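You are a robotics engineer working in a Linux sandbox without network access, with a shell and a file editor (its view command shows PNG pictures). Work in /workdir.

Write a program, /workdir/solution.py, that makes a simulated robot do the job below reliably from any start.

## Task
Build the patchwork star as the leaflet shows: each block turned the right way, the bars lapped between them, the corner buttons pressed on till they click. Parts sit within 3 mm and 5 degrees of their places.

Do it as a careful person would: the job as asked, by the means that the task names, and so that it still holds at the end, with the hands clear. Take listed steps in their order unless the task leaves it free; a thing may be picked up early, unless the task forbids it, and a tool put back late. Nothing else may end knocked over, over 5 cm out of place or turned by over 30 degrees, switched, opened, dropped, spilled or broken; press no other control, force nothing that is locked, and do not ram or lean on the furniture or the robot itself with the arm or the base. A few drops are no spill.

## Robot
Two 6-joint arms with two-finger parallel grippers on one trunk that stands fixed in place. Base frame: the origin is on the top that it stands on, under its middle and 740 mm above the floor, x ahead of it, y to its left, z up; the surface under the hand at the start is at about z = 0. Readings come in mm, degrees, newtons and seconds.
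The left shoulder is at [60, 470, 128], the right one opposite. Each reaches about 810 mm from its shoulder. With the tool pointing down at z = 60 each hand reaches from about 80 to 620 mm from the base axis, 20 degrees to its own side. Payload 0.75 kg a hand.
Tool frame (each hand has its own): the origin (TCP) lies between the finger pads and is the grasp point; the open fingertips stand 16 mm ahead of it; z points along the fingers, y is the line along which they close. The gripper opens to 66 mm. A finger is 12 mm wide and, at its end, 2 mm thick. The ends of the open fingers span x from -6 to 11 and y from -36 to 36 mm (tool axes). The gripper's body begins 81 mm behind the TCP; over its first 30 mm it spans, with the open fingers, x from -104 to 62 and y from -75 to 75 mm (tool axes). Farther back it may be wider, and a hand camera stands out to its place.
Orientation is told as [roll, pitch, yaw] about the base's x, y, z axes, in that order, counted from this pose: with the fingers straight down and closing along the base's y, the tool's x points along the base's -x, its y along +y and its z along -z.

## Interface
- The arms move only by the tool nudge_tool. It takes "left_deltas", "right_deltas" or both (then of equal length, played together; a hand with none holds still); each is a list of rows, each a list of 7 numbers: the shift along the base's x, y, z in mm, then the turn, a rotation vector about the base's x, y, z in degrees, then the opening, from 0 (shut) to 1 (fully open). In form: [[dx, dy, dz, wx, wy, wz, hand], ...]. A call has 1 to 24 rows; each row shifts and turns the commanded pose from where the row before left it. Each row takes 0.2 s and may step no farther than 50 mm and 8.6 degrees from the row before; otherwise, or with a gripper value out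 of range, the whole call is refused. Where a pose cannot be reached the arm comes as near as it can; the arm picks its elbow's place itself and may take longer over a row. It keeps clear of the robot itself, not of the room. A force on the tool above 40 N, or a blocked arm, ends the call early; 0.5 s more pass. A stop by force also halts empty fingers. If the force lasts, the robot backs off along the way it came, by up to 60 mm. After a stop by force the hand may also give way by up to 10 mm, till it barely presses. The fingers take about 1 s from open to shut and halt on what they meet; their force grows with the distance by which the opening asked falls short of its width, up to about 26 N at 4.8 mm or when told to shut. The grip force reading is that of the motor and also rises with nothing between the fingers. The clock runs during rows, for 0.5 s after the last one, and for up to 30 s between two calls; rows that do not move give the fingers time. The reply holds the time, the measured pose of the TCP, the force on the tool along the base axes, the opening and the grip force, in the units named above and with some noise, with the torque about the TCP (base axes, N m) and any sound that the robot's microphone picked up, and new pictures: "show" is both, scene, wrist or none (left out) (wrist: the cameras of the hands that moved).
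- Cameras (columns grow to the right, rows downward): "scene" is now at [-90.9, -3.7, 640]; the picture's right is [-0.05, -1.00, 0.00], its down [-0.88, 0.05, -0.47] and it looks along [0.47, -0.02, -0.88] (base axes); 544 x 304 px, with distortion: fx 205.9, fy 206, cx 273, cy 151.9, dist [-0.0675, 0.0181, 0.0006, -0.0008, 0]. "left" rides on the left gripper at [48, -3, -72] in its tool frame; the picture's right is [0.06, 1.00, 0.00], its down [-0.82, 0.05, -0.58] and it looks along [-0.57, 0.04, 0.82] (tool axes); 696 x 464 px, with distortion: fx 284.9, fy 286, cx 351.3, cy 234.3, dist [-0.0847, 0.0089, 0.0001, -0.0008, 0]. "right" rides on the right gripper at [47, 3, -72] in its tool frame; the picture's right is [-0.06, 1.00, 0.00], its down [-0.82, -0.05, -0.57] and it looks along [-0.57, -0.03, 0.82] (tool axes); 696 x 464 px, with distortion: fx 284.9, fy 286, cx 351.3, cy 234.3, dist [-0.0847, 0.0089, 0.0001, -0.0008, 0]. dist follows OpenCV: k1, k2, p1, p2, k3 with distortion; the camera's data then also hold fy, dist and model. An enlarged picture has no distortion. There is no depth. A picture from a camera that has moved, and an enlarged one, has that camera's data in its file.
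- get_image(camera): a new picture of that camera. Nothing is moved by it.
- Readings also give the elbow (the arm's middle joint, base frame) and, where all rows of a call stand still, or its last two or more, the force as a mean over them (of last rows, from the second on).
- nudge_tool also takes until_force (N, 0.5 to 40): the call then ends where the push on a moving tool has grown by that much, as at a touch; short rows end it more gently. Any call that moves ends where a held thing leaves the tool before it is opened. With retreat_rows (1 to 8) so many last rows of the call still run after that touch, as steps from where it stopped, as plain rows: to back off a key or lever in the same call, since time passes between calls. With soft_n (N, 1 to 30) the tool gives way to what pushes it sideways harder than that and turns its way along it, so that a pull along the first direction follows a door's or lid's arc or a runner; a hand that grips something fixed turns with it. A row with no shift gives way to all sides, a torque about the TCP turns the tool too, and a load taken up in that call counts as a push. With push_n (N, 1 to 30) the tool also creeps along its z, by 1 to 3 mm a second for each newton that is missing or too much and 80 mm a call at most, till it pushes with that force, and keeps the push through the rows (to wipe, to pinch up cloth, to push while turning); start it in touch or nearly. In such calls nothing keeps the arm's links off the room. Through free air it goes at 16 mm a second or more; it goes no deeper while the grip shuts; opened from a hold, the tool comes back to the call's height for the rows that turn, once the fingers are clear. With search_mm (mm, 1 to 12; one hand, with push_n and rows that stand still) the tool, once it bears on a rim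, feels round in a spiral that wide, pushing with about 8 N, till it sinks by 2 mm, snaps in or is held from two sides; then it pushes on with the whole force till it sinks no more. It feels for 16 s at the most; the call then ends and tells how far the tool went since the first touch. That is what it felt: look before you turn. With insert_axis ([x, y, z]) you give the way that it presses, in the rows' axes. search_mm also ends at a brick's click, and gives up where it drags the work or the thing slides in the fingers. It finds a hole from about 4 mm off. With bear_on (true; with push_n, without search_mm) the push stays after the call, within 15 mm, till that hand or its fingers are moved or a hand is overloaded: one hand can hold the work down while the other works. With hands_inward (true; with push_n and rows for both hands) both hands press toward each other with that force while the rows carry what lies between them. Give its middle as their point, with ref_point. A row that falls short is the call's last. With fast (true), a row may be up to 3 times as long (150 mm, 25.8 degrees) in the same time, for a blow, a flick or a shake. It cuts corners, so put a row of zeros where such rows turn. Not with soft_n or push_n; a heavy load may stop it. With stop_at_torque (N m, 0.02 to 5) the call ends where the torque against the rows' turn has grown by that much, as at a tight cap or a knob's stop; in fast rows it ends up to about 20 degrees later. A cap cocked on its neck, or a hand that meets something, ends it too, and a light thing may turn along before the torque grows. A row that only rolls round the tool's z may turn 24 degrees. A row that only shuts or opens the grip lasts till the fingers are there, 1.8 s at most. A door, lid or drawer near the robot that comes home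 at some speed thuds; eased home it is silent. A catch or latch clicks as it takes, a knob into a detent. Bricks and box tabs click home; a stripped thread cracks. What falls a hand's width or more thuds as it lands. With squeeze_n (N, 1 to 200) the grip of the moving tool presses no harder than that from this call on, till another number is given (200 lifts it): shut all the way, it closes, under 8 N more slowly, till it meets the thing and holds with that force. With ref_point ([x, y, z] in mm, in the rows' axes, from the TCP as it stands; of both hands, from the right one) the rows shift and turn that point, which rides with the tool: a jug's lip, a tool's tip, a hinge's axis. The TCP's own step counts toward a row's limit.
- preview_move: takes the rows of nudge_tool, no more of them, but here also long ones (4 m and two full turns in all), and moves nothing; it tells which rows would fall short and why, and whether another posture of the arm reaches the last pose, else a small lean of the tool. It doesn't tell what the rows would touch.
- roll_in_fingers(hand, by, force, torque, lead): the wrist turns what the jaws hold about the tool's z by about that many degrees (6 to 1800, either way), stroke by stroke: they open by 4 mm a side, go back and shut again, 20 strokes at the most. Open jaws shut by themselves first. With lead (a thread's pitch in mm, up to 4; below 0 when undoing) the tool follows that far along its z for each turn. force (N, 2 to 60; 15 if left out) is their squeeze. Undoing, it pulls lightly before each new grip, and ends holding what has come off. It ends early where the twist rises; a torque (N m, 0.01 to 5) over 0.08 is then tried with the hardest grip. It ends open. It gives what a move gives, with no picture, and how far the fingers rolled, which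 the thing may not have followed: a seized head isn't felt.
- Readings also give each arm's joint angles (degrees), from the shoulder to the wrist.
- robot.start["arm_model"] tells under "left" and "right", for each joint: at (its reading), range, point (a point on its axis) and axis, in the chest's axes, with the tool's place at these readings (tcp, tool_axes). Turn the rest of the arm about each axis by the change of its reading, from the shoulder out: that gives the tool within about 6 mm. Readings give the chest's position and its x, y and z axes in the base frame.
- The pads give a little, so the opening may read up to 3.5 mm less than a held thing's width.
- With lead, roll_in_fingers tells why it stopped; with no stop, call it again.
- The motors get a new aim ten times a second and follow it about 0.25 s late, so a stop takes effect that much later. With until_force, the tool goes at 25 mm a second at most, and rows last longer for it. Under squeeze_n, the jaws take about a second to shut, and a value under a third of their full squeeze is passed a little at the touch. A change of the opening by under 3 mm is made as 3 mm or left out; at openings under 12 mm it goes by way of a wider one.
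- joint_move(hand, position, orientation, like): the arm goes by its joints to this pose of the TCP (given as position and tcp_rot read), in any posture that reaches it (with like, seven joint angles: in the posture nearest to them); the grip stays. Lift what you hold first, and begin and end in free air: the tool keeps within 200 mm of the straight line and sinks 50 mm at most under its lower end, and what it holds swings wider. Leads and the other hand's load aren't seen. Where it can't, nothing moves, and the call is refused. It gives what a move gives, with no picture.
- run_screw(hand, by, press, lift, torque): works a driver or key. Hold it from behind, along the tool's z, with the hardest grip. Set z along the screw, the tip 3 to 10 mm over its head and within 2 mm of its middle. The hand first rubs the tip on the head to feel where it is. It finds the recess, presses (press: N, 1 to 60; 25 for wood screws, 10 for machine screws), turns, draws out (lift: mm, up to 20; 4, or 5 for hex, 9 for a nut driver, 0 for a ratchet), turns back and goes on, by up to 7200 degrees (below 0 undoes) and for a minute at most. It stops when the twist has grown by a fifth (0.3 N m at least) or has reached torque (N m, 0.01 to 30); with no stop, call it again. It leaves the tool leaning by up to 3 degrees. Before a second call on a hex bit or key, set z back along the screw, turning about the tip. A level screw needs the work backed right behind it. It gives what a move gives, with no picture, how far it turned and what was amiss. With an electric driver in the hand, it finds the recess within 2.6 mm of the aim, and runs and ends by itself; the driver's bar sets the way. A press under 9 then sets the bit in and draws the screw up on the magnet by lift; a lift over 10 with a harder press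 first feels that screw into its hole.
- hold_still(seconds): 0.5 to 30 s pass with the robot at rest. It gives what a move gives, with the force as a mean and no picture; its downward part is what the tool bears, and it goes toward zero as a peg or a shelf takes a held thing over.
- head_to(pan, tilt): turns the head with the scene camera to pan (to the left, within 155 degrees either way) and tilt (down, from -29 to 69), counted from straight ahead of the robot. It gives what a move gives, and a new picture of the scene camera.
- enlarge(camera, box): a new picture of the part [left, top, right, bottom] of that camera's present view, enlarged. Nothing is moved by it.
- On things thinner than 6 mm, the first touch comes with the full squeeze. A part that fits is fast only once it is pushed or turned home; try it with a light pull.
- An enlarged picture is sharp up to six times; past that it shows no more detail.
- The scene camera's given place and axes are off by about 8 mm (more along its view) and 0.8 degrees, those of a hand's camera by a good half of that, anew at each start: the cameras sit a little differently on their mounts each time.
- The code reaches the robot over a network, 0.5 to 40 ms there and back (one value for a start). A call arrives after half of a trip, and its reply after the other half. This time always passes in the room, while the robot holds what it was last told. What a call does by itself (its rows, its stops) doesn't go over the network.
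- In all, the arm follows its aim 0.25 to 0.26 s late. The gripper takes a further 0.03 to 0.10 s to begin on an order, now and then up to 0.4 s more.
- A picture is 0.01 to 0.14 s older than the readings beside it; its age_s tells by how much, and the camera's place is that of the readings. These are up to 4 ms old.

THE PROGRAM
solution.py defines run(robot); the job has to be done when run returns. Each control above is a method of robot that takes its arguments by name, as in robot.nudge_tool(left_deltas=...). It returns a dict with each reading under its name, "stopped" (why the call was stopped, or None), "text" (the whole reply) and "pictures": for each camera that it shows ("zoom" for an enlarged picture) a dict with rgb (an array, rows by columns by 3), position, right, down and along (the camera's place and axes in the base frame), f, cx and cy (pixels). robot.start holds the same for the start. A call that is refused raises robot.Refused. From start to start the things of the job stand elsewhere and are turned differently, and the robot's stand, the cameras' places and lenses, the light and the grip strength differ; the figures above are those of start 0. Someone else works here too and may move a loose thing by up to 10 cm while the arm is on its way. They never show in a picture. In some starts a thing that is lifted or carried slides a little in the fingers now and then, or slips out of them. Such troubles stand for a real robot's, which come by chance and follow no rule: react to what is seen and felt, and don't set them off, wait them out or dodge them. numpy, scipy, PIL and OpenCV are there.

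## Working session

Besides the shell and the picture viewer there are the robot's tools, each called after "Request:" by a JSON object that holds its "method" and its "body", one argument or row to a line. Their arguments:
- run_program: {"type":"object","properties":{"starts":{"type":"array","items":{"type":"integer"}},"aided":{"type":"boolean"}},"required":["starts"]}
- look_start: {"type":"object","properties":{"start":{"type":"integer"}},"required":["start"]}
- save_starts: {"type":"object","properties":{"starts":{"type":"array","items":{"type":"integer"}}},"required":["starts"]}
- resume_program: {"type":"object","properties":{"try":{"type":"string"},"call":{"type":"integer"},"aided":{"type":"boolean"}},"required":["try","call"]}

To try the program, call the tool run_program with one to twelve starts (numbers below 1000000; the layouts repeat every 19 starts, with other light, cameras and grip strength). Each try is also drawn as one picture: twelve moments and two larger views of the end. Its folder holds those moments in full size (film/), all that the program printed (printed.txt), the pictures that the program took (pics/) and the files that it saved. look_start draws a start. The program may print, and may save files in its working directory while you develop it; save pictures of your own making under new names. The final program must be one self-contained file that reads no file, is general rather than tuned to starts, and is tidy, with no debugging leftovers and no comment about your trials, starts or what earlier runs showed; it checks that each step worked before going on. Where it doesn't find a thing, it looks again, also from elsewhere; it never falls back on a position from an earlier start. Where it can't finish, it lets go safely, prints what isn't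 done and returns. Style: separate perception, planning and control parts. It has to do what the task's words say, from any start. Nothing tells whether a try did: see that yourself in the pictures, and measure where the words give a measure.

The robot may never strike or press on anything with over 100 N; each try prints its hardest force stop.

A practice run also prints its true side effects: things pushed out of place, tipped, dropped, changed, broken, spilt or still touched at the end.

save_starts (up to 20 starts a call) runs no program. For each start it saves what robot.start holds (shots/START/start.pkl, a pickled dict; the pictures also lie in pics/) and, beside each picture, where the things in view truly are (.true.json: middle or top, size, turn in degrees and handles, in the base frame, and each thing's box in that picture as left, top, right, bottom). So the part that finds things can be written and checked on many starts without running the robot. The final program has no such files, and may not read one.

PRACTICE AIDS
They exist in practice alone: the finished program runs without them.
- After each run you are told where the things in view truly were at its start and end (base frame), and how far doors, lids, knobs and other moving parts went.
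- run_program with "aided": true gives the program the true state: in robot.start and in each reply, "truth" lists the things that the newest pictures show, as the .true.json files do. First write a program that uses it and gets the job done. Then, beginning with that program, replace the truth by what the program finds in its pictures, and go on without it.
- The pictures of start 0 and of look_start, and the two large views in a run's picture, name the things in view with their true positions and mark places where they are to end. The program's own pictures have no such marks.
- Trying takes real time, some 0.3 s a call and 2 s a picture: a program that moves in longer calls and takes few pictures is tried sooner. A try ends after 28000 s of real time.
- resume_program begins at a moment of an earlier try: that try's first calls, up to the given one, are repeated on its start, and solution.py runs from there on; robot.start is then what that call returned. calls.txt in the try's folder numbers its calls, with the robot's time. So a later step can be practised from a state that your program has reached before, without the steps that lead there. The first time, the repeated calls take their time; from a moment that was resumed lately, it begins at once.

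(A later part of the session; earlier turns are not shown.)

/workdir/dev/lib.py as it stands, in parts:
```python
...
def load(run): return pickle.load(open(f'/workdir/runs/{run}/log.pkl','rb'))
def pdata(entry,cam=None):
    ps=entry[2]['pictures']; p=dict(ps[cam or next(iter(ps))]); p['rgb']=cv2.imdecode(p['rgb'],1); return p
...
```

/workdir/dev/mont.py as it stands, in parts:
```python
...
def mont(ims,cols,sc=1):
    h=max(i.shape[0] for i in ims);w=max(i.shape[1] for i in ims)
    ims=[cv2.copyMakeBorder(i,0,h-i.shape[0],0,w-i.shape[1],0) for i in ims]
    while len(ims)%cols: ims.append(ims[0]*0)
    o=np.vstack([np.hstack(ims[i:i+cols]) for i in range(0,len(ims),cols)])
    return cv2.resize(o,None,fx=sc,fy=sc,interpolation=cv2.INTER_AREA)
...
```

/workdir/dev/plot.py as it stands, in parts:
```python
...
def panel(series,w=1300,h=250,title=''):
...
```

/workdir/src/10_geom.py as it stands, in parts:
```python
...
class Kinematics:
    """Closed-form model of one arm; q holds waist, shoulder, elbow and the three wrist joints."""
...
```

```bash
cd /workdir; cat dev/e6.py dev/trk.py dev/plot.py dev/mont.py; cat tmp/an6.py; cat tmp/cal3.py
```

```text
def run(robot):
    rb=Rec(robot)
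    try:
        a=A(rb,'right'); b=A(rb,'left'); b.go(tool_pose((280,470,260),0,0))
        c=[t for t in robot.start['truth'] if 'board' in t['name']][0]['centre']
        T=tool_pose((c[0]-20,c[1]-20,95),-90,20); a.go(shifted(T,(0,0,80))); a.go(T,n=1)
        st=np.array([.1,.25,.2,.15,.15,.15]); rb.tag='ramp'
        for sg,n in((1,8),(-1,16),(1,16)):
            for i in range(n): a.send([a.qc+sg*st*[1,1,-1,1,1,1]]*2,show='wrist')
        rb.tag='rand'; rng=np.random.default_rng(0); c=a.qc-8*st*[1,1,-1,1,1,1]
        for i in range(24):
            if i%3==0: a.send([c+rng.uniform(-1,1,6)*st*6]*2,show='wrist')
            elif i%3==1: a.send([a.qc]*5,show='wrist')
            else: a.send([a.qc+rng.uniform(-1,1,6)*st*2]*2,show='wrist')
    finally: rb.save()
import numpy as np, cv2, json
from scipy.spatial.transform import Rotation as Rot
from scipy.optimize import least_squares
def T_(R=None,p=(0,0,0)):
    T=np.eye(4)
    if R is not None: T[:3,:3]=R
    T[:3,3]=p; return T
def inv(T): return T_(T[:3,:3].T,-T[:3,:3].T@T[:3,3])
def ap(T,P): return P@T[:3,:3].T+T[:3,3]
def rv(v): return Rot.from_rotvec(np.asarray(v,float),degrees=True).as_matrix()
def ex(x): return T_(rv(x[3:]),x[:3])
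def lg(T): return np.r_[T[:3,3],Rot.from_matrix(T[:3,:3]).as_rotvec(degrees=True)]
class Pic:
    def __init__(s,p):
        s.rgb=p['rgb']; s.h,s.w=s.rgb.shape[:2]; s.f=np.array([p['f'],p.get('fy',p['f'])]); s.c=np.array([p['cx'],p['cy']])
        s.dist=np.array(p.get('dist',np.zeros(5)),float)
        U,_,V=np.linalg.svd(np.c_[p['right'],p['down'],p['along']]); s.T=T_(U@V,p['position'])
        s.L=np.log(cv2.GaussianBlur(s.rgb.astype(np.float32),(0,0),0.6)+12)
        m=(s.rgb.max(2)<62).astype(np.uint8); m=cv2.morphologyEx(m,cv2.MORPH_OPEN,np.ones((9,9)))
        s.mask=cv2.dilate(m,np.ones((9,9)))
    def proj(s,P):
        z=np.maximum(P[:,2],1e-3); x,y=P[:,0]/z,P[:,1]/z; r2=np.minimum(x*x+y*y,4); k1,k2,p1,p2,k3=s.dist
        g=1+r2*(k1+r2*(k2+r2*k3))
        return np.c_[x*g+2*p1*x*y+p2*(r2+2*x*x),y*g+p1*(r2+2*y*y)+2*p2*x*y]*s.f+s.c
    def ray(s,uv):
        K=np.array([[s.f[0],0,s.c[0]],[0,s.f[1],s.c[1]],[0,0,1]])
        n=cv2.undistortPointsIter(np.array(uv,float).reshape(-1,1,2),K,s.dist,None,None,(3,30,1e-6)).reshape(-1,2)
        return np.c_[n,np.ones(len(n))]
def load(path):
    p=json.load(open(path+'.json')); p['rgb']=cv2.imread(path+'.png')[:,:,::-1].copy(); return Pic(p)
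class Shape:
    def __init__(s,boxes,cyls=(),step=2.5,keep=None,counts=None):
        s.boxes=np.array(boxes,float).reshape(-1,2,3); s.cyls=np.array(cyls,float).reshape(-1,5)
        P=[];T=[];s.counts=[];k=0
        for lo,hi in s.boxes:
            for a in range(3):
                n=counts[k] if counts else max(1,int((hi[a]-lo[a])/step)); k+=1; s.counts.append(n)
                b,c=(a+1)%3,(a+2)%3
                for u in (lo[b],hi[b]):
                    for v in (lo[c],hi[c]):
                        p=np.zeros((n,3)); p[:,a]=lo[a]+(np.arange(n)+.5)/n*(hi[a]-lo[a]); p[:,b]=u;p[:,c]=v
                        P.append(p);T.append(np.tile(np.eye(3)[a],(n,1)))
        P=np.vstack(P+[np.zeros((0,3))]);T=np.vstack(T+[np.zeros((0,3))])
        if keep is None:
            b,c=np.roll(T,1,1),np.roll(T,2,1)
            n=sum(s.inside(P+.05*(i*b+j*c)).astype(int) for i in(-1,1) for j in(-1,1)); keep=(n%2==1)
        s.keep=keep; s.P=P[keep];s.Tn=T[keep]
    def inside(s,P): return ((P[:,None]>s.boxes[:,0])&(P[:,None]<s.boxes[:,1])).all(2).any(1)
    def samples(s,eye):
        P=[s.P];T=[s.Tn]
        for x,y,r,z0,z1 in s.cyls:
            a=np.arange(12)*np.pi/6; e=np.c_[np.cos(a),np.sin(a),0*a]
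            for z in(z0,z1): P.append(e*r+[x,y,z]);T.append(np.c_[-e[:,1],e[:,0],0*a])
            d=eye[:2]-[x,y]; a0=np.arctan2(d[1],d[0]); da=np.arccos(min(1,r/np.linalg.norm(d)))
            for a in(a0-da,a0+da):
                zs=z0+(np.arange(6)+.5)/6*(z1-z0); P.append(np.c_[0*zs+x+r*np.cos(a),0*zs+y+r*np.sin(a),zs]);T.append(np.tile([0,0,1.],(6,1)))
        return np.vstack(P),np.vstack(T)
    def hides(s,eye,P,eps=.1):
        d=P-eye; d=np.where(abs(d)<1e-9,1e-9,d); out=np.zeros(len(P),bool)
        for lo,hi in s.boxes:
            a=(lo+eps-eye)/d;b=(hi-eps-eye)/d; t0=np.minimum(a,b).max(1);t1=np.maximum(a,b).min(1)
            out|=(t0<t1)&(t0<1)&(t1>0)
        for x,y,r,z0,z1 in s.cyls:
            o=eye[:2]-[x,y];A=(d[:,:2]**2).sum(1);B=d[:,:2]@o;D=B*B-A*(o@o-(r-eps)**2);q=np.sqrt(np.maximum(D,0))
            a=(z0+eps-eye[2])/d[:,2];b=(z1-eps-eye[2])/d[:,2]
            t0=np.maximum((-B-q)/A,np.minimum(a,b));t1=np.minimum((-B+q)/A,np.maximum(a,b))
            out|=(D>0)&(t0<t1)&(t0<1)&(t1>0)
        return out
def visible(pic,shape,T,others=()):
    eye=inv(T)[:3,3]; P,Tn=shape.samples(eye); Pc=ap(T,P); uv=pic.proj(Pc)
    ok=(Pc[:,2]>10)&(uv>3).all(1)&(uv<[pic.w-4,pic.h-4]).all(1)&~shape.hides(eye,P)
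    for sh,To in others: Ti=inv(To); ok&=~sh.hides(Ti[:3,3],ap(Ti,Pc))
    i=np.where(ok)[0]; i=i[pic.mask[uv[i,1].astype(int),uv[i,0].astype(int)]==0]
    t=pic.proj(ap(T,P[i]+.1*Tn[i]))-uv[i]; t/=np.linalg.norm(t,axis=1)[:,None]+1e-12
    return i,P[i],uv[i],np.c_[-t[:,1],t[:,0]]
def profiles(pic,uv,n,R,st=.5):
    d=np.arange(-R-1,R+1.01,st); t=np.c_[n[:,1],-n[:,0]]; S=0
    for o in(-1.5,0,1.5):
        X=(uv+o*t)[:,None]+d[None,:,None]*n[:,None]
        S=S+cv2.remap(pic.L,X[...,0].astype(np.float32),X[...,1].astype(np.float32),cv2.INTER_LINEAR,borderMode=cv2.BORDER_REPLICATE)/3
    k=int(round(.5/st)) or 1
    G=S[:,2*k:]-S[:,:-2*k]; lum=G.mean(2); ch=G-lum[...,None]
    return d[k:-k],np.sqrt(lum**2+6*(ch**2).sum(2))
def peaks(d,E,thr=.025):
    a,b,c=E[:,:-2],E[:,1:-1],E[:,2:]; is_=(b>a)&(b>=c)&(b>thr)
    pos=d[1:-1]+(d[1]-d[0])*.5*(a-c)/np.minimum(a-2*b+c,-1e-9)
    return np.where(is_,pos,0),np.where(is_,np.minimum(b/.12,1),0)
def track(pic,shape,T,others=(),R=20,prior=(10,10,10,3,3,3)):
    for R,sigs in ((R,np.geomspace(R/2,2,7)),(6,(2.5,1.5,1,1)),(3,(1,.7,.7))):
        i,P,uv,n=visible(pic,shape,T,others); pos,w=peaks(*profiles(pic,uv,n,R))
        Pc=ap(T,P); c=Pc.mean(0); C=T_(None,c)
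        Jm=np.stack([((pic.proj(ap(C@ex(np.eye(6)[k]*.01)@inv(C),Pc))-uv)*n).sum(1)/.01 for k in range(6)],1)
        x=np.zeros(6)
        for sg in sigs:
            for _ in range(3):
                pr=Jm@x; W=w*np.exp(-.5*((pos-pr[:,None])/sg)**2); s=W.sum(1); tg=(W*pos).sum(1)/(s+1e-12); ww=s/(s+.2)
                x=np.linalg.solve((Jm.T*ww)@Jm+np.diag(sg**2/np.array(prior,float)**2),(Jm.T*ww)@tg)
        T=C@ex(x)@inv(C)@T
    return T,dict(i=i,uv=uv,n=n,tg=tg,w=ww,res=tg-Jm@x)
def draw(pic,infos,sc=2):
    im=cv2.resize(pic.rgb[:,:,::-1],None,fx=sc,fy=sc,interpolation=cv2.INTER_CUBIC)
    for f in infos:
        for u,n,r,t,w in zip(f['uv'],f['n'],f['res'],f['tg'],f['w']):
            p=((u+n*(t-r)+.5)*sc-.5)*16
            cv2.circle(im,(int(p[0]),int(p[1])),14,(255,0,0) if w>.4 else (0,0,255),-1,cv2.LINE_AA,4)
    return im
def board_shape(g,**kw):
    P,t=g['P'],g['t']; b=[[(-g['B'],-g['B'],0),(g['B'],g['B'],t)]]
    for i in(-1,0,1):
        for j in(-1,0,1): b.append([(i*P-g['s'],j*P-g['s'],t),(i*P+g['s'],j*P+g['s'],t+g['hs'])])
    y=1.5*P;w=g['w']; b.append([(-g['L'],y-w,t),(g['L'],y+w,t+g['hn'])])
    for i in(-1,0,1): b.append([(i*P-g['m'],y-w,t+g['hn']),(i*P+g['m'],y+w,t+g['hb'])])
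    c=[]
    for i in(-1,1):
        for j in(-1,1):
            c.append((i*1.5*P,j*.5*P,g['r'],t,t+g['hp'])); c.append((i*1.5*P,j*1.5*P,g['r2'],t+(g['hn'] if j>0 else 0),g['H']))
    return Shape(b,c,**kw)
G0=dict(P=71,t=8,B=122,s=10,hs=9,w=8,L=114.5,hn=14,m=27,hb=28,r=3,r2=3,hp=12,H=49)
def logpic(entry,cam):
    p=dict(entry[2]['pictures'][cam]); p['rgb']=cv2.imdecode(p['rgb'],1); return Pic(p)
import numpy as np, cv2
COL=[(0,0,220),(0,150,0),(220,0,0),(0,160,200),(200,0,200),(160,160,0),(0,0,0),(120,120,120)]
def panel(series,w=1300,h=250,title=''):
    im=np.full((h,w,3),255,np.uint8)
    ys=np.concatenate([np.asarray(s[0],float) for s in series]); lo,hi=np.nanmin(ys),np.nanmax(ys)
    if hi-lo<1e-9: hi=lo+1
    n=max(len(s[0]) for s in series)
    fy=lambda y:h-10-(y-lo)/(hi-lo)*(h-20); fx=lambda x:50+x/max(1,n-1)*(w-60)
    st=10**np.floor(np.log10((hi-lo)/3)); st*= (5 if (hi-lo)/st>25 else 2 if (hi-lo)/st>12 else 1)
    for g in np.arange(np.ceil(lo/st)*st,hi,st):
        cv2.line(im,(50,int(fy(g))),(w,int(fy(g))),(225,225,225)); cv2.putText(im,f'{g:.3g}',(2,int(fy(g))+4),0,.4,(0,0,0))
    for g in range(0,n,max(1,10**int(np.log10(n)-.5))):
        cv2.line(im,(int(fx(g)),0),(int(fx(g)),h),(235,235,235)); cv2.putText(im,str(g),(int(fx(g)),h-2),0,.3,(0,0,0))
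    for y,c,dots in series:
        pts=np.c_[fx(np.arange(len(y))),fy(np.asarray(y,float))]
        cv2.polylines(im,[(pts*16).astype(np.int32)],False,COL[c],1,cv2.LINE_AA,4)
        if dots:
            for p in pts: cv2.circle(im,tuple((p*16).astype(int)),28,COL[c],-1,cv2.LINE_AA,4)
    cv2.putText(im,title,(55,14),0,.5,(0,0,0))
    return im
import pickle,sys,cv2,numpy as np
def mont(ims,cols,sc=1):
    h=max(i.shape[0] for i in ims);w=max(i.shape[1] for i in ims)
    ims=[cv2.copyMakeBorder(i,0,h-i.shape[0],0,w-i.shape[1],0) for i in ims]
    while len(ims)%cols: ims.append(ims[0]*0)
    o=np.vstack([np.hstack(ims[i:i+cols]) for i in range(0,len(ims),cols)])
    return cv2.resize(o,None,fx=sc,fy=sc,interpolation=cv2.INTER_AREA)
if __name__=='__main__':
    L=pickle.load(open(sys.argv[1]+'/log.pkl','rb'))
    if len(sys.argv)==2:
        print([(k,l[3] and l[3]['tag'],*l[2]['pictures']) for k,l in enumerate(L) if l[2]['pictures']])
    else:
        ims=[]
        for k in map(int,sys.argv[4:]):
            for c,p in L[k][2]['pictures'].items():
                im=cv2.imdecode(p['rgb'],1)[:,:,::-1].copy(); cv2.putText(im,f'{k} {c}',(5,22),0,.7,(255,0,255),2); ims.append(im)
        cv2.imwrite('tmp/a.png',mont(ims,int(sys.argv[2]),float(sys.argv[3])))
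import sys; sys.path.insert(0,'dev'); from lib import *; from plot import panel
cols=[]; R={}
for st in (0,1,2):
    L=load(f'009_start{st}'); cal=calib(st); x,M,B=cal; K=Kinematics(L[0][2],'right'); o=x[12:24]; rows=[]
    for k,l in enumerate(L):
        if k and l[2]['pictures']:
            pic,T=handpic(L,k,'right',cal); f=fit_edges(pic,[(BOARD,I4)],B,(5,5,5,2,2,2))
            Tt=B@inverse(f.place)@T; rows.append((l[3]['qc'][-1],K.read(l[2],'right'),K.solve(Tt)-o[:6],T[:3,3],Tt[:3,3]))
    qc,q,qt,p,pt=[np.array(v) for v in zip(*rows)]; R[st]=(qc,q,qt,p,pt)
    P=[panel([(qc[:,j]-qc[:,j].mean(),0,0),(q[:,j]-q[:,j].mean(),2,1),(qt[:,j]-qt[:,j].mean(),1,1)],w=600,h=170,title=f'start {st} joint {j}') for j in range(6)]
    P.append(panel([((pt-p)[:,i]-(pt-p)[:,i].mean(),i,1) for i in range(3)],w=600,h=170,title='true-read TCP'))
    cols.append(np.vstack(P))
cv2.imwrite('tmp/a.png',np.hstack(cols)); pickle.dump(R,open('tmp/ramp.pkl','wb'))
import sys; sys.path.insert(0,'dev'); from lib import *
exec(open('tmp/cal2.py').read().split("for st in")[0].split("import copy")[1])
out={}
for st in range(10):
    V,QC,M,B0,x0=D[st]; L=load(f'008_start{st}'); S=L[0][2]; K={h:Kinematics(S,h) for h in HANDS}
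    G=[torque(K[v[0]],v[1]) for v in V]; tips={}
    for h in HANDS:
        ims=[pdata(L[v[4]]) for v in V if v[0]==h]; g=np.sort([cv2.GaussianBlur(p['rgb'].max(2),(0,0),.7) for p in ims],axis=0)[-2]
        pic=Picture(ims[0],M[h]@twist_pose(x0[12*HANDS.index(h)+6:][:6])); t=[]
        for s in(-1,1):
            u=pic.project(np.array([[8,s*33,16]]))[0].round().astype(int); w=g[u[1]-15:u[1]+16,u[0]-15:u[0]+16].astype(float); w=cv2.resize(w,None,fx=4,fy=4)
            ys,xs=np.nonzero(w<(np.percentile(w,5)+np.percentile(w,90))/2); i=np.argmax(-ys-s*xs); t.append((np.array([xs[i],ys[i]])+.5)/4-.5+u-15)
        tips[h]=(ims[0],np.array(t))
    for mode,sg in (('none',[1e-3]*12),('gain',[.5]*6+[1e-3]*6),('grav',[1e-3]*6+[.01,.1,.3,.7,.5,.3]),('both',[.5]*6+[.01,.1,.3,.7,.5,.3])):
        n=12
        def res(x):
            B=B0@level_pose(x[24],x[25],x[27],x[26]); r=[]
            for (h,q,P,Pc,k),g in zip(V,G):
                i=HANDS.index(h); o=x[12*i:][:12]; e=x[28+n*i:][:n]; q=q+o[:6]+e[6:]*g+e[:6]*np.radians(q-[55,20,80,0,70,0])
                Q=carry(inverse(K[h].forward(q)@M[h]@twist_pose(o[6:]))@B,P); r.append(((Q[:,:2]/Q[:,2:]-Pc[:,:2]/Pc[:,2:])*285).ravel()/2)
            return np.r_[np.concatenate(r),x[:28]/np.array([3]*6+[4,4,7,.4,.4,.4]+[3]*6+[4,4,7,.4,.4,.4]+[10,10,2,.5]),(x[28:].reshape(2,-1)/sg).ravel()]
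        x=least_squares(res,np.r_[x0,np.zeros(2*n)]).x
        for i,h in enumerate(HANDS):
            pic=Picture(tips[h][0],M[h]@twist_pose(x[12*i+6:][:6]))
            d=least_squares(lambda d:(pic.project(np.array([[8,-33,16],[8,33,16]])+d)-tips[h][1]).ravel(),np.zeros(3)).x
            out.setdefault(mode,[]).append([*d,2*res(x)[:-len(x)].std(),*x[24:28]])
for m,v in out.items(): v=np.array(v); print(m,'mean',v.mean(0),'std',v.std(0),'max',abs(v-v.mean(0)).max(0)[:3])
```

```bash
cd /workdir; cat tmp/cal1.py tmp/det1.py; cat tmp/an7.py
```

```text
import sys; sys.path.insert(0,'dev'); from lib import *
I=np.eye(4); out={}; VV={}
for st in range(10):
    L=load(f'008_start{st}'); S=L[0][2]; b=S['truth'][0]; B0=level_pose(*b['centre'][:2],0,b['yaw'])
    K={h:Kinematics(S,h) for h in HANDS}; M={h:inverse(K[h].forward(K[h].read(S,h)))@camera_pose(S['pictures'][h]) for h in HANDS}
    x=np.zeros(28); V=[]
    def cam(h,q,x):
        o=x[12*HANDS.index(h):][:12]; return K[h].forward(q+o[:6]), K[h].forward(q+o[:6])@M[h]@twist_pose(o[6:])
    def res(x):
        B=B0@level_pose(x[24],x[25],x[27],x[26]); r=[]
        for h,q,P,Pc,k in V:
            Q=carry(inverse(cam(h,q,x)[1])@B,P); r.append(((Q[:,:2]/Q[:,2:]-Pc[:,:2]/Pc[:,2:])*285).ravel()/2)
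        return np.r_[np.concatenate(r),x/np.array([3]*6+[4,4,7,.4,.4,.4]+[3]*6+[4,4,7,.4,.4,.4]+[10,10,2,3])]
    t0=time.time(); qs=[]
    for k,l in enumerate(L):
        if k and isinstance(l[3]['tag'],tuple) and l[3]['tag'][0]=='view' and l[2]['pictures']:
            h=l[3]['tag'][1]; q=K[h].read(l[2],h); T,C=cam(h,q,x); B=B0@level_pose(x[24],x[25],x[27],x[26])
            pic=Picture(pdata(l),C,[carry(T,c) for s in(-1,1) for c in finger_corners(66,s)])
            best=None
            for a,b_ in sorted(itertools.product((0,-4,4,-8,8),repeat=2),key=np.linalg.norm):
                f=fit_edges(pic,[(BOARD,I)],C@pose(matrix=rotation((a,b_,0)))@inverse(C)@B,(20,20,20,5,5,5),reach=20)
                f=fit_edges(pic,[(BOARD,I)],f.place,(20,20,20,5,5,5),reach=10)
                if best is None or f.quality>best.quality: best=f
                if best.quality>.8: break
            qs.append((round(best.quality,2),a,b_) if a or b_ else round(best.quality,2))
            if best.quality<.7: continue
            P=best.points[::len(best.points)//25]; V.append((h,q,P,carry(inverse(C)@best.place,P),k))
            x=least_squares(res,x).x
    r=res(x)[:-28]*2
    print(st,qs,'rms px %.2f'%r.std(),'t %.0f'%(time.time()-t0)); print('   L',x[:12],'\n   R',x[12:24],'B',x[24:])
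    if st in(0,1,6): print('   per view',[(round(float(np.sqrt((v**2).mean())),2),L[w[4]][2]['pictures'][w[0]]['age_s']) for v,w in zip(np.split(r,np.cumsum([2*len(v[2]) for v in V])[:-1]),V)])
    out[st]=(x,M,B0@level_pose(x[24],x[25],x[27],x[26])); VV[st]=(V,[L[v[4]][3]["qc"] for v in V],K,M,B0,x)
pickle.dump(out,open('tmp/cal.pkl','wb'))
pickle.dump({k:(v[0],v[1],v[3],v[4],v[5]) for k,v in VV.items()},open('tmp/calviews.pkl','wb'))
import sys; sys.path.insert(0,'dev'); from lib import *
PAL=np.zeros((300,3),np.uint8)
for i,c in enumerate([(110,110,110),(255,255,255),(150,220,240),(0,140,255),(20,50,110),(0,0,230),(160,160,0),(0,240,240),(0,0,0)]): PAL[1<<i]=c
ims=[]
for st in range(10):
    L=load(f'008_start{st}'); tr=L[0][2]['truth']; B0=level_pose(*tr[0]['centre'][:2],0,tr[0]['yaw'])
    pics=[Picture(d,camera_pose(d)) for l in L[1:] if l[3]['tag']=='scene' for d in [pdata(l)]]
    white=table_colour(pics); t0=time.time()
    v=ColourView(pics[1],white); f=find_board(v,[(BOARD.shape,I4)]); print(st,white,pose_twist(inverse(B0)@f.place),round(f.quality,2),round(time.time()-t0,1))
    for p in pics: p.place=B0@inverse(f.place)@p.place
    for p in pics[1:]:
        v=ColourView(p,white); im=PAL[v.map]; t0=time.time(); o=[]
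        for k in PARTS:
            r=find_parts(v,k,on_table); o.append(k.name[:4]+' '+' '.join('%d/%d'%(100*x[3],200*x[0]-100*x[3]) for x in r))
            for x in r:
                if x[0]>.6: dots(im,p,visible_edges(p,[(k.shape,I4)],x[2],[])[0],(255,0,0) if x[0]>.8 else (255,0,255),.6)
        if st<3: print('   ',' | '.join(o),round(time.time()-t0,1))
        ims.append(im)
cv2.imwrite('tmp/a.png',mont(ims[:18],3,1))
import sys; sys.path.insert(0,'dev'); from lib import *
for st in (0,3):
  L=load(f'008_start{st}'); K=Kinematics(L[0][2],'left')
  for k,l in enumerate(L[:52]):
    if k and l[0]=='nudge_tool' and 'left_deltas' in l[1]:
        q=K.read(l[2],'left'); qc=l[3]['qc'][-1]; A,B=K.forward(q),K.forward(qc)
        print(k,len(l[1]['left_deltas']),round(l[2]['clock']-L[k-1][2]['clock'],1),q.round(0),(q-qc),A[:3,3]-B[:3,3],rotation_vector(A[:3,:3]@B[:3,:3].T))
```

```bash
cd /workdir; cat tmp/cal2.py | head -20; cat > tmp/an8.py <<'E'
import sys; sys.path.insert(0,'dev'); from lib import *; from plot import panel
R=pickle.load(open('tmp/ramp.pkl','rb')); cols=[]
for st in (0,1,2):
    qc,q,qt,p,pt=R[st]
    cols.append(np.vstack([panel([(qc[:,j]-qc[:,j].mean(),0,0),(q[:,j]-qc[:,j].mean(),2,1)],w=600,h=170,title=f'start {st} joint {j}') for j in range(6)]))
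cv2.imwrite('tmp/a.png',np.hstack(cols))
E
python3 tmp/an8.py
```

```text
import sys; sys.path.insert(0,'dev'); from lib import *
import copy
D=pickle.load(open('tmp/calviews.pkl','rb'))
def torque(K,q):
    e,w,T=K.chain(q); ms=[(1,.8,(K.shoulder+e)/2),(2,.7,(e+w)/2),(3,.3,w),(5,.8,carry(T,[-10,0,-100]))]
    J=K.jacobian(q)[3:].T; P=[K.shoulder,K.shoulder,e,w,w,w]
    return np.array([sum(m*9.81e-3*np.cross(c-P[k],[0,0,-1])@J[k] for j,m,c in ms if j>=k) for k in range(6)])
for st in (0,1,6,9,2):
    V,QC,M,B0,x0=D[st]; S=load(f'008_start{st}')[0][2]; K={h:Kinematics(S,h) for h in HANDS}
    print(st,[(round(k.upper,1),round(k.fore,1),round(k.hand,1),round(k.bend,2),k.shoulder) for k in K.values()])
    G=[torque(K[v[0]],v[1]) for v in V]; DIR=[np.sign(qc[-1]-qc[-2]) for qc in QC]
    for mode,n,sg in (('none',0,1),('grav',6,1),('dir',6,.5),('gsign',6,.5),('base',6,[5,5,5,1,1,1]),('len',3,5),('gain',6,2),('lens',3,[1,3,3])):
        def res(x):
            B=B0@level_pose(x[24],x[25],x[27],x[26]); r=[]
            for (h,q,P,Pc,k),g,d in zip(V,G,DIR):
                i=HANDS.index(h); o=x[12*i:][:12]; e=x[28+n*i:][:n]; q=q+o[:6]; k_=K[h]
                if mode=='grav': q=q+e*g
                if mode=='dir': q=q+e*d
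                if mode=='gsign': q=q+e*np.tanh(g/.02)
                if mode=='gain': q=q+e*np.radians(q-[55,20,80,0,70,0])
```

View /workdir/tmp/a.png

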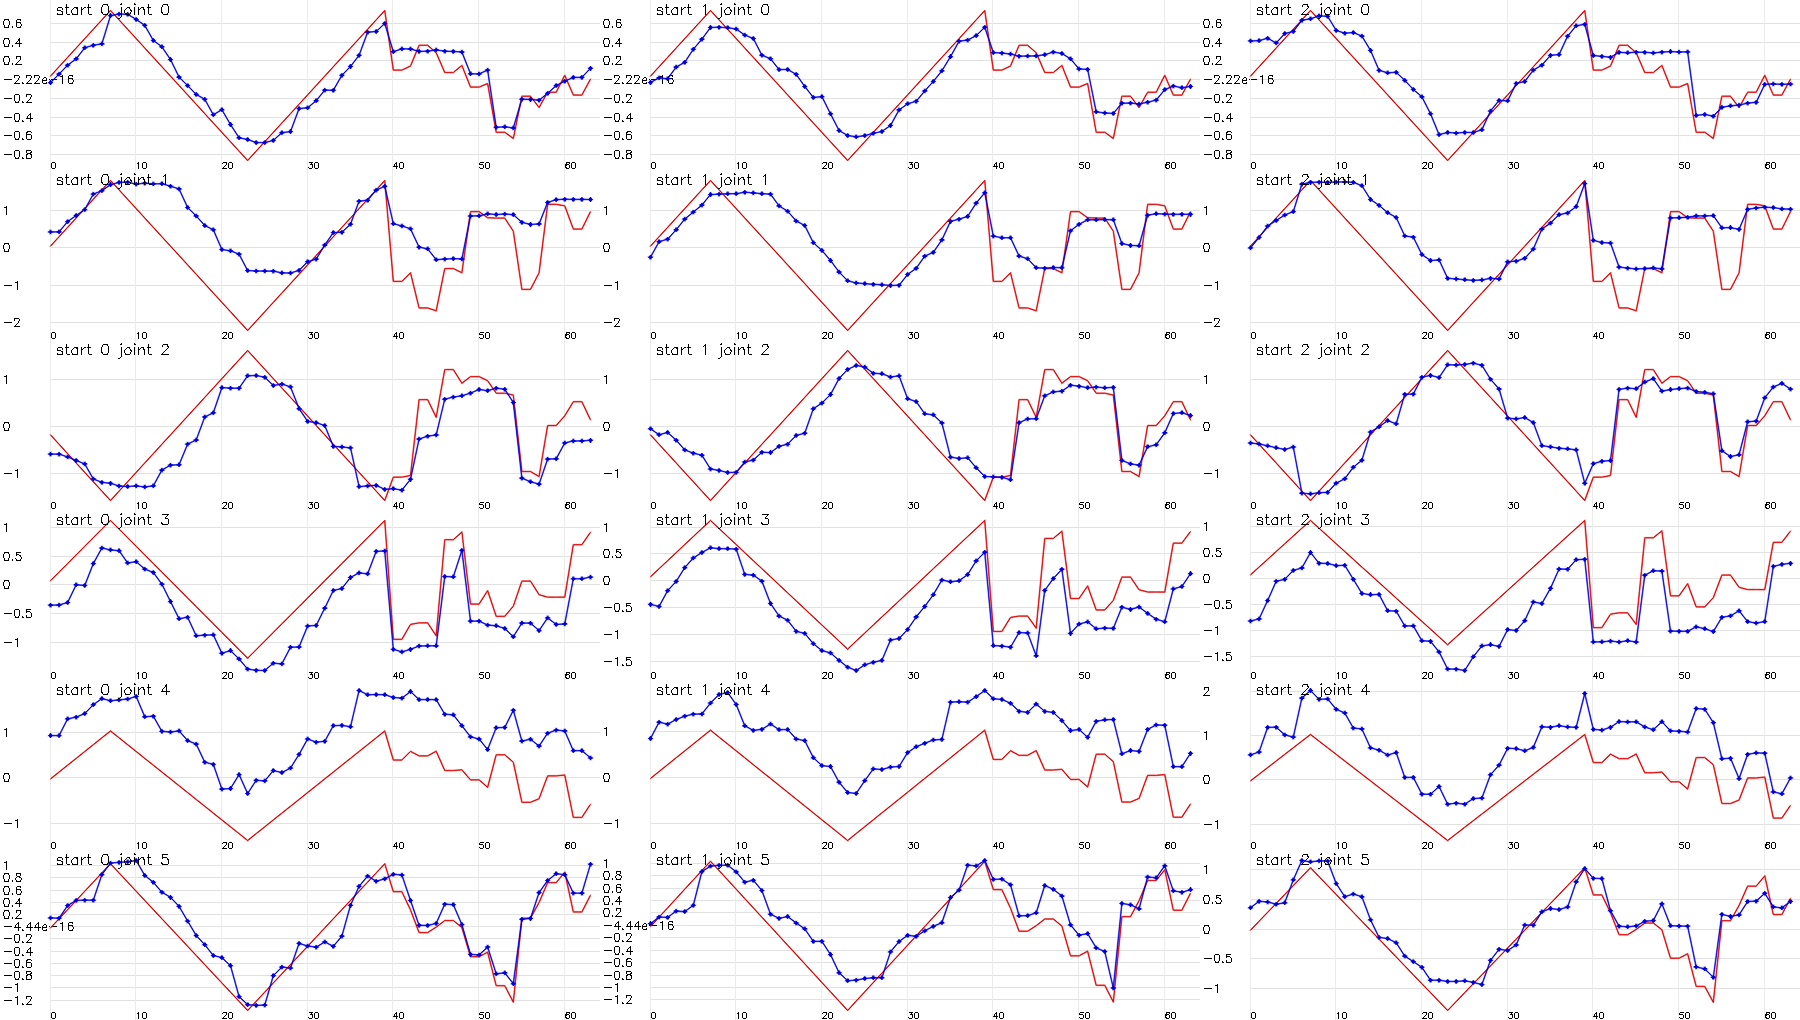

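```bash
cd /workdir; cat > tmp/t.py <<'E'
import sys; sys.path.insert(0,'dev'); from lib import *
ims=[]
for st in (0,1,2,5,7,9):
    L=load(f'008_start{st}')
    e=[l for l in L[1:] if l[3]['tag']=='scene'][0]
    ims.append(cv2.resize(pdata(e)['rgb'][:,:,::-1],None,fx=1.6,fy=1.6,interpolation=cv2.INTER_CUBIC))
    print(st,L[0][2]['head pan, tilt'],pdata(e)['f'],pdata(e)['position'])
cv2.imwrite('tmp/a.png',mont(ims,2,1))
E
python3 tmp/t.py
```

```text
0 [-3.0, 62.0] 205.9 [-90.9  -3.6 640. ]
1 [-5.8, 61.4] 264.8 [-90.3  -7.1 640.7]
2 [-4.0, 57.6] 250.4 [-85.2  -5.2 645.6]
5 [-4.9, 57.6] 227.2 [-85.4  -6.4 645.5]
7 [-6.9, 56.7] 244.8 [-84.5  -9.2 646.7]
9 [-4.3, 47.8] 214.3 [-74.2  -6.5 659.5]
```

View /workdir/tmp/a.png

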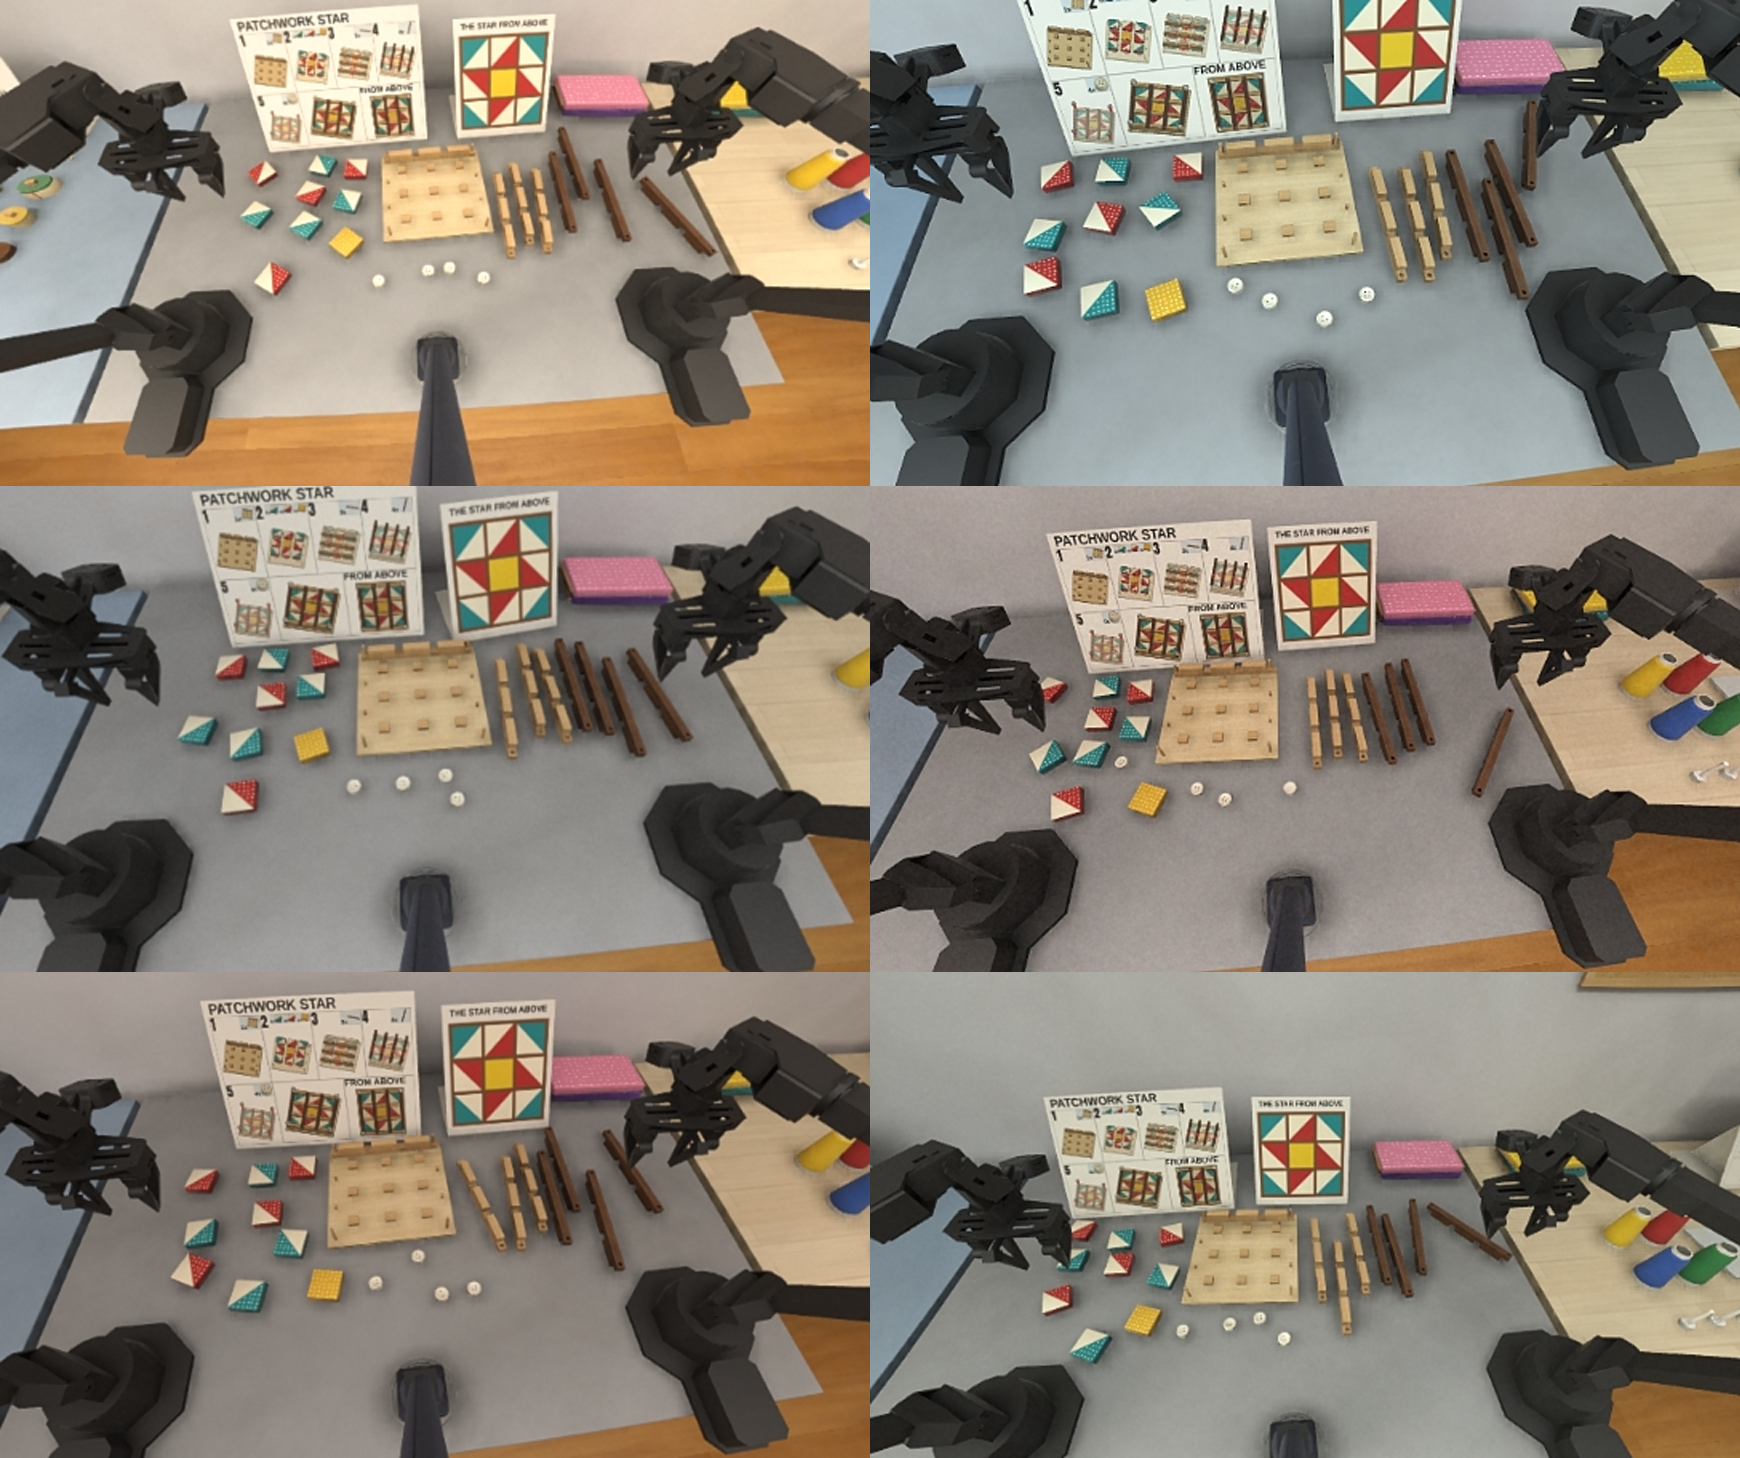

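```bash
cd /workdir; cat > tmp/t.py <<'E'
import sys; sys.path.insert(0,'dev'); from lib import *
L=load('008_start1'); S=L[0][2]
for t in S['truth'][:3]+S['truth'][-1:]: print(t)
K=Kinematics(S,'left'); print(K.limits,K.hand,K.upper,K.fore,K.bend,K.shoulder,K.sign)
for l in L[1:]:
    if l[3]['tag']=='scene': p=pdata(l); print(l[1],{k:v for k,v in p.items() if k!='rgb'},p['rgb'].shape)
print(L[1][2]['text']); print(L[1][2].keys())
E
python3 tmp/t.py
```

```text
{'name': 'patchwork board', 'centre': [345.0, 0.0, 25.0], 'size': [244.0, 244.0, 49.0], 'yaw': -89.0, 'tilt': 0, 'foot_top_z': [0.0, 49.0]}
{'name': 'patchwork block', 'centre': [169.0, 199.0, 9.0], 'size': [54.0, 54.0, 18.0], 'yaw': -73.0, 'tilt': 0, 'foot_top_z': [0.0, 18.0]}
{'name': 'patchwork block', 'centre': [332.0, 317.0, 9.0], 'size': [54.0, 54.0, 18.0], 'yaw': -16.0, 'tilt': 0, 'foot_top_z': [0.0, 18.0]}
{'name': 'dark bar', 'centre': [321.0, -405.0, 14.0], 'size': [229.0, 16.0, 28.0], 'yaw': 1.0, 'tilt': 0, 'foot_top_z': [0.0, 28.0]}
[[-175.  175.]
 [-104.   70.]
 [   2.  178.]
 [-175.  175.]
 [-105.  126.]
 [-175.  175.]] 199.72536143414536 305.8575485418007 299.9265743477893 11.232500244759894 [ 60. 470. 128.] -1.0
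{'camera': 'scene'} {'position': array([-90.3,  -7.1, 640.7]), 'right': array([-0.1 , -0.99,  0.  ]), 'down': array([-0.87,  0.09, -0.48]), 'along': array([ 0.48, -0.05, -0.88]), 'f': 264.8, 'cx': 273.0, 'cy': 151.9, 'fy': 264.9, 'dist': array([-0.07,  0.02,  0.  , -0.  ,  0.  ]), 'model': 'radial', 'age_s': 0.043} (304, 544, 3)
{'camera': 'scene', 'box': [100, 65, 372, 217]} {'position': array([-90.3,  -7.1, 640.7]), 'right': array([-0.1 , -0.99,  0.  ]), 'down': array([-0.87,  0.09, -0.48]), 'along': array([ 0.48, -0.05, -0.88]), 'f': 515.8, 'cx': 347.7, 'cy': 175.8, 'age_s': 0.05} (307, 544, 3)
{'camera': 'scene', 'box': [210, 65, 482, 217]} {'position': array([-90.3,  -7.1, 640.7]), 'right': array([-0.1 , -0.99,  0.  ]), 'down': array([-0.87,  0.09, -0.48]), 'along': array([ 0.48, -0.05, -0.88]), 'f': 509.9, 'cx': 122.5, 'cy': 175.9, 'age_s': 0.033} (307, 544, 3)
clock: 2.4
left_position: [252.6, 379.6, 225.1]
left_tcp_rot: [0.2, 0.2, -0.3]
left_force: [2.0, -0.3, 0.8]
left_moment: [0.02, -0.09, 0.02]
left_finger_gap: 65.9
left_grasp_force: 0.2
left_joint angles: [25.2, -27.6, 0.0, 117.0, 0.0, 90.9, 24.8]
left_elbow: [-18.0, 507.2, 422.0]
right_position: [321.9, -145.0, 259.4]
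right_tcp_rot: [-0.7, 0.6, 0.2]
right_force: [0.5, -0.4, -0.9]
right_moment: [-0.02, 0.0, -0.03]
right_finger_gap: 65.9
right_grasp_force: 0.0
right_joint angles: [51.1, 12.9, 0.0, 67.1, 0.0, 100.9, 50.9]
right_elbow: [138.0, -373.0, 407.1]
left joints allow a turn about the tool's z of: [200.0, -150.0]
chest position: [-0.1, -0.0, 128.1]
chest axes: [[1.0, 0.0, 0.0], [0.0, 1.0, 0.0], [0.0, 0.0, 1.0]]
head pan, tilt: [-5.8, 61.4]
dict_keys(['stopped', 'text', 'clock', 'left_position', 'left_tcp_rot', 'left_force', 'left_moment', 'left_finger_gap', 'left_grasp_force', 'left_joint angles', 'left_elbow', 'right_position', 'right_tcp_rot', 'right_force', 'right_moment', 'right_finger_gap', 'right_grasp_force', 'right_joint angles', 'right_elbow', "left joints allow a turn about the tool's z of", 'chest position', 'chest axes', 'head pan, tilt', 'truth', 'pictures'])
```

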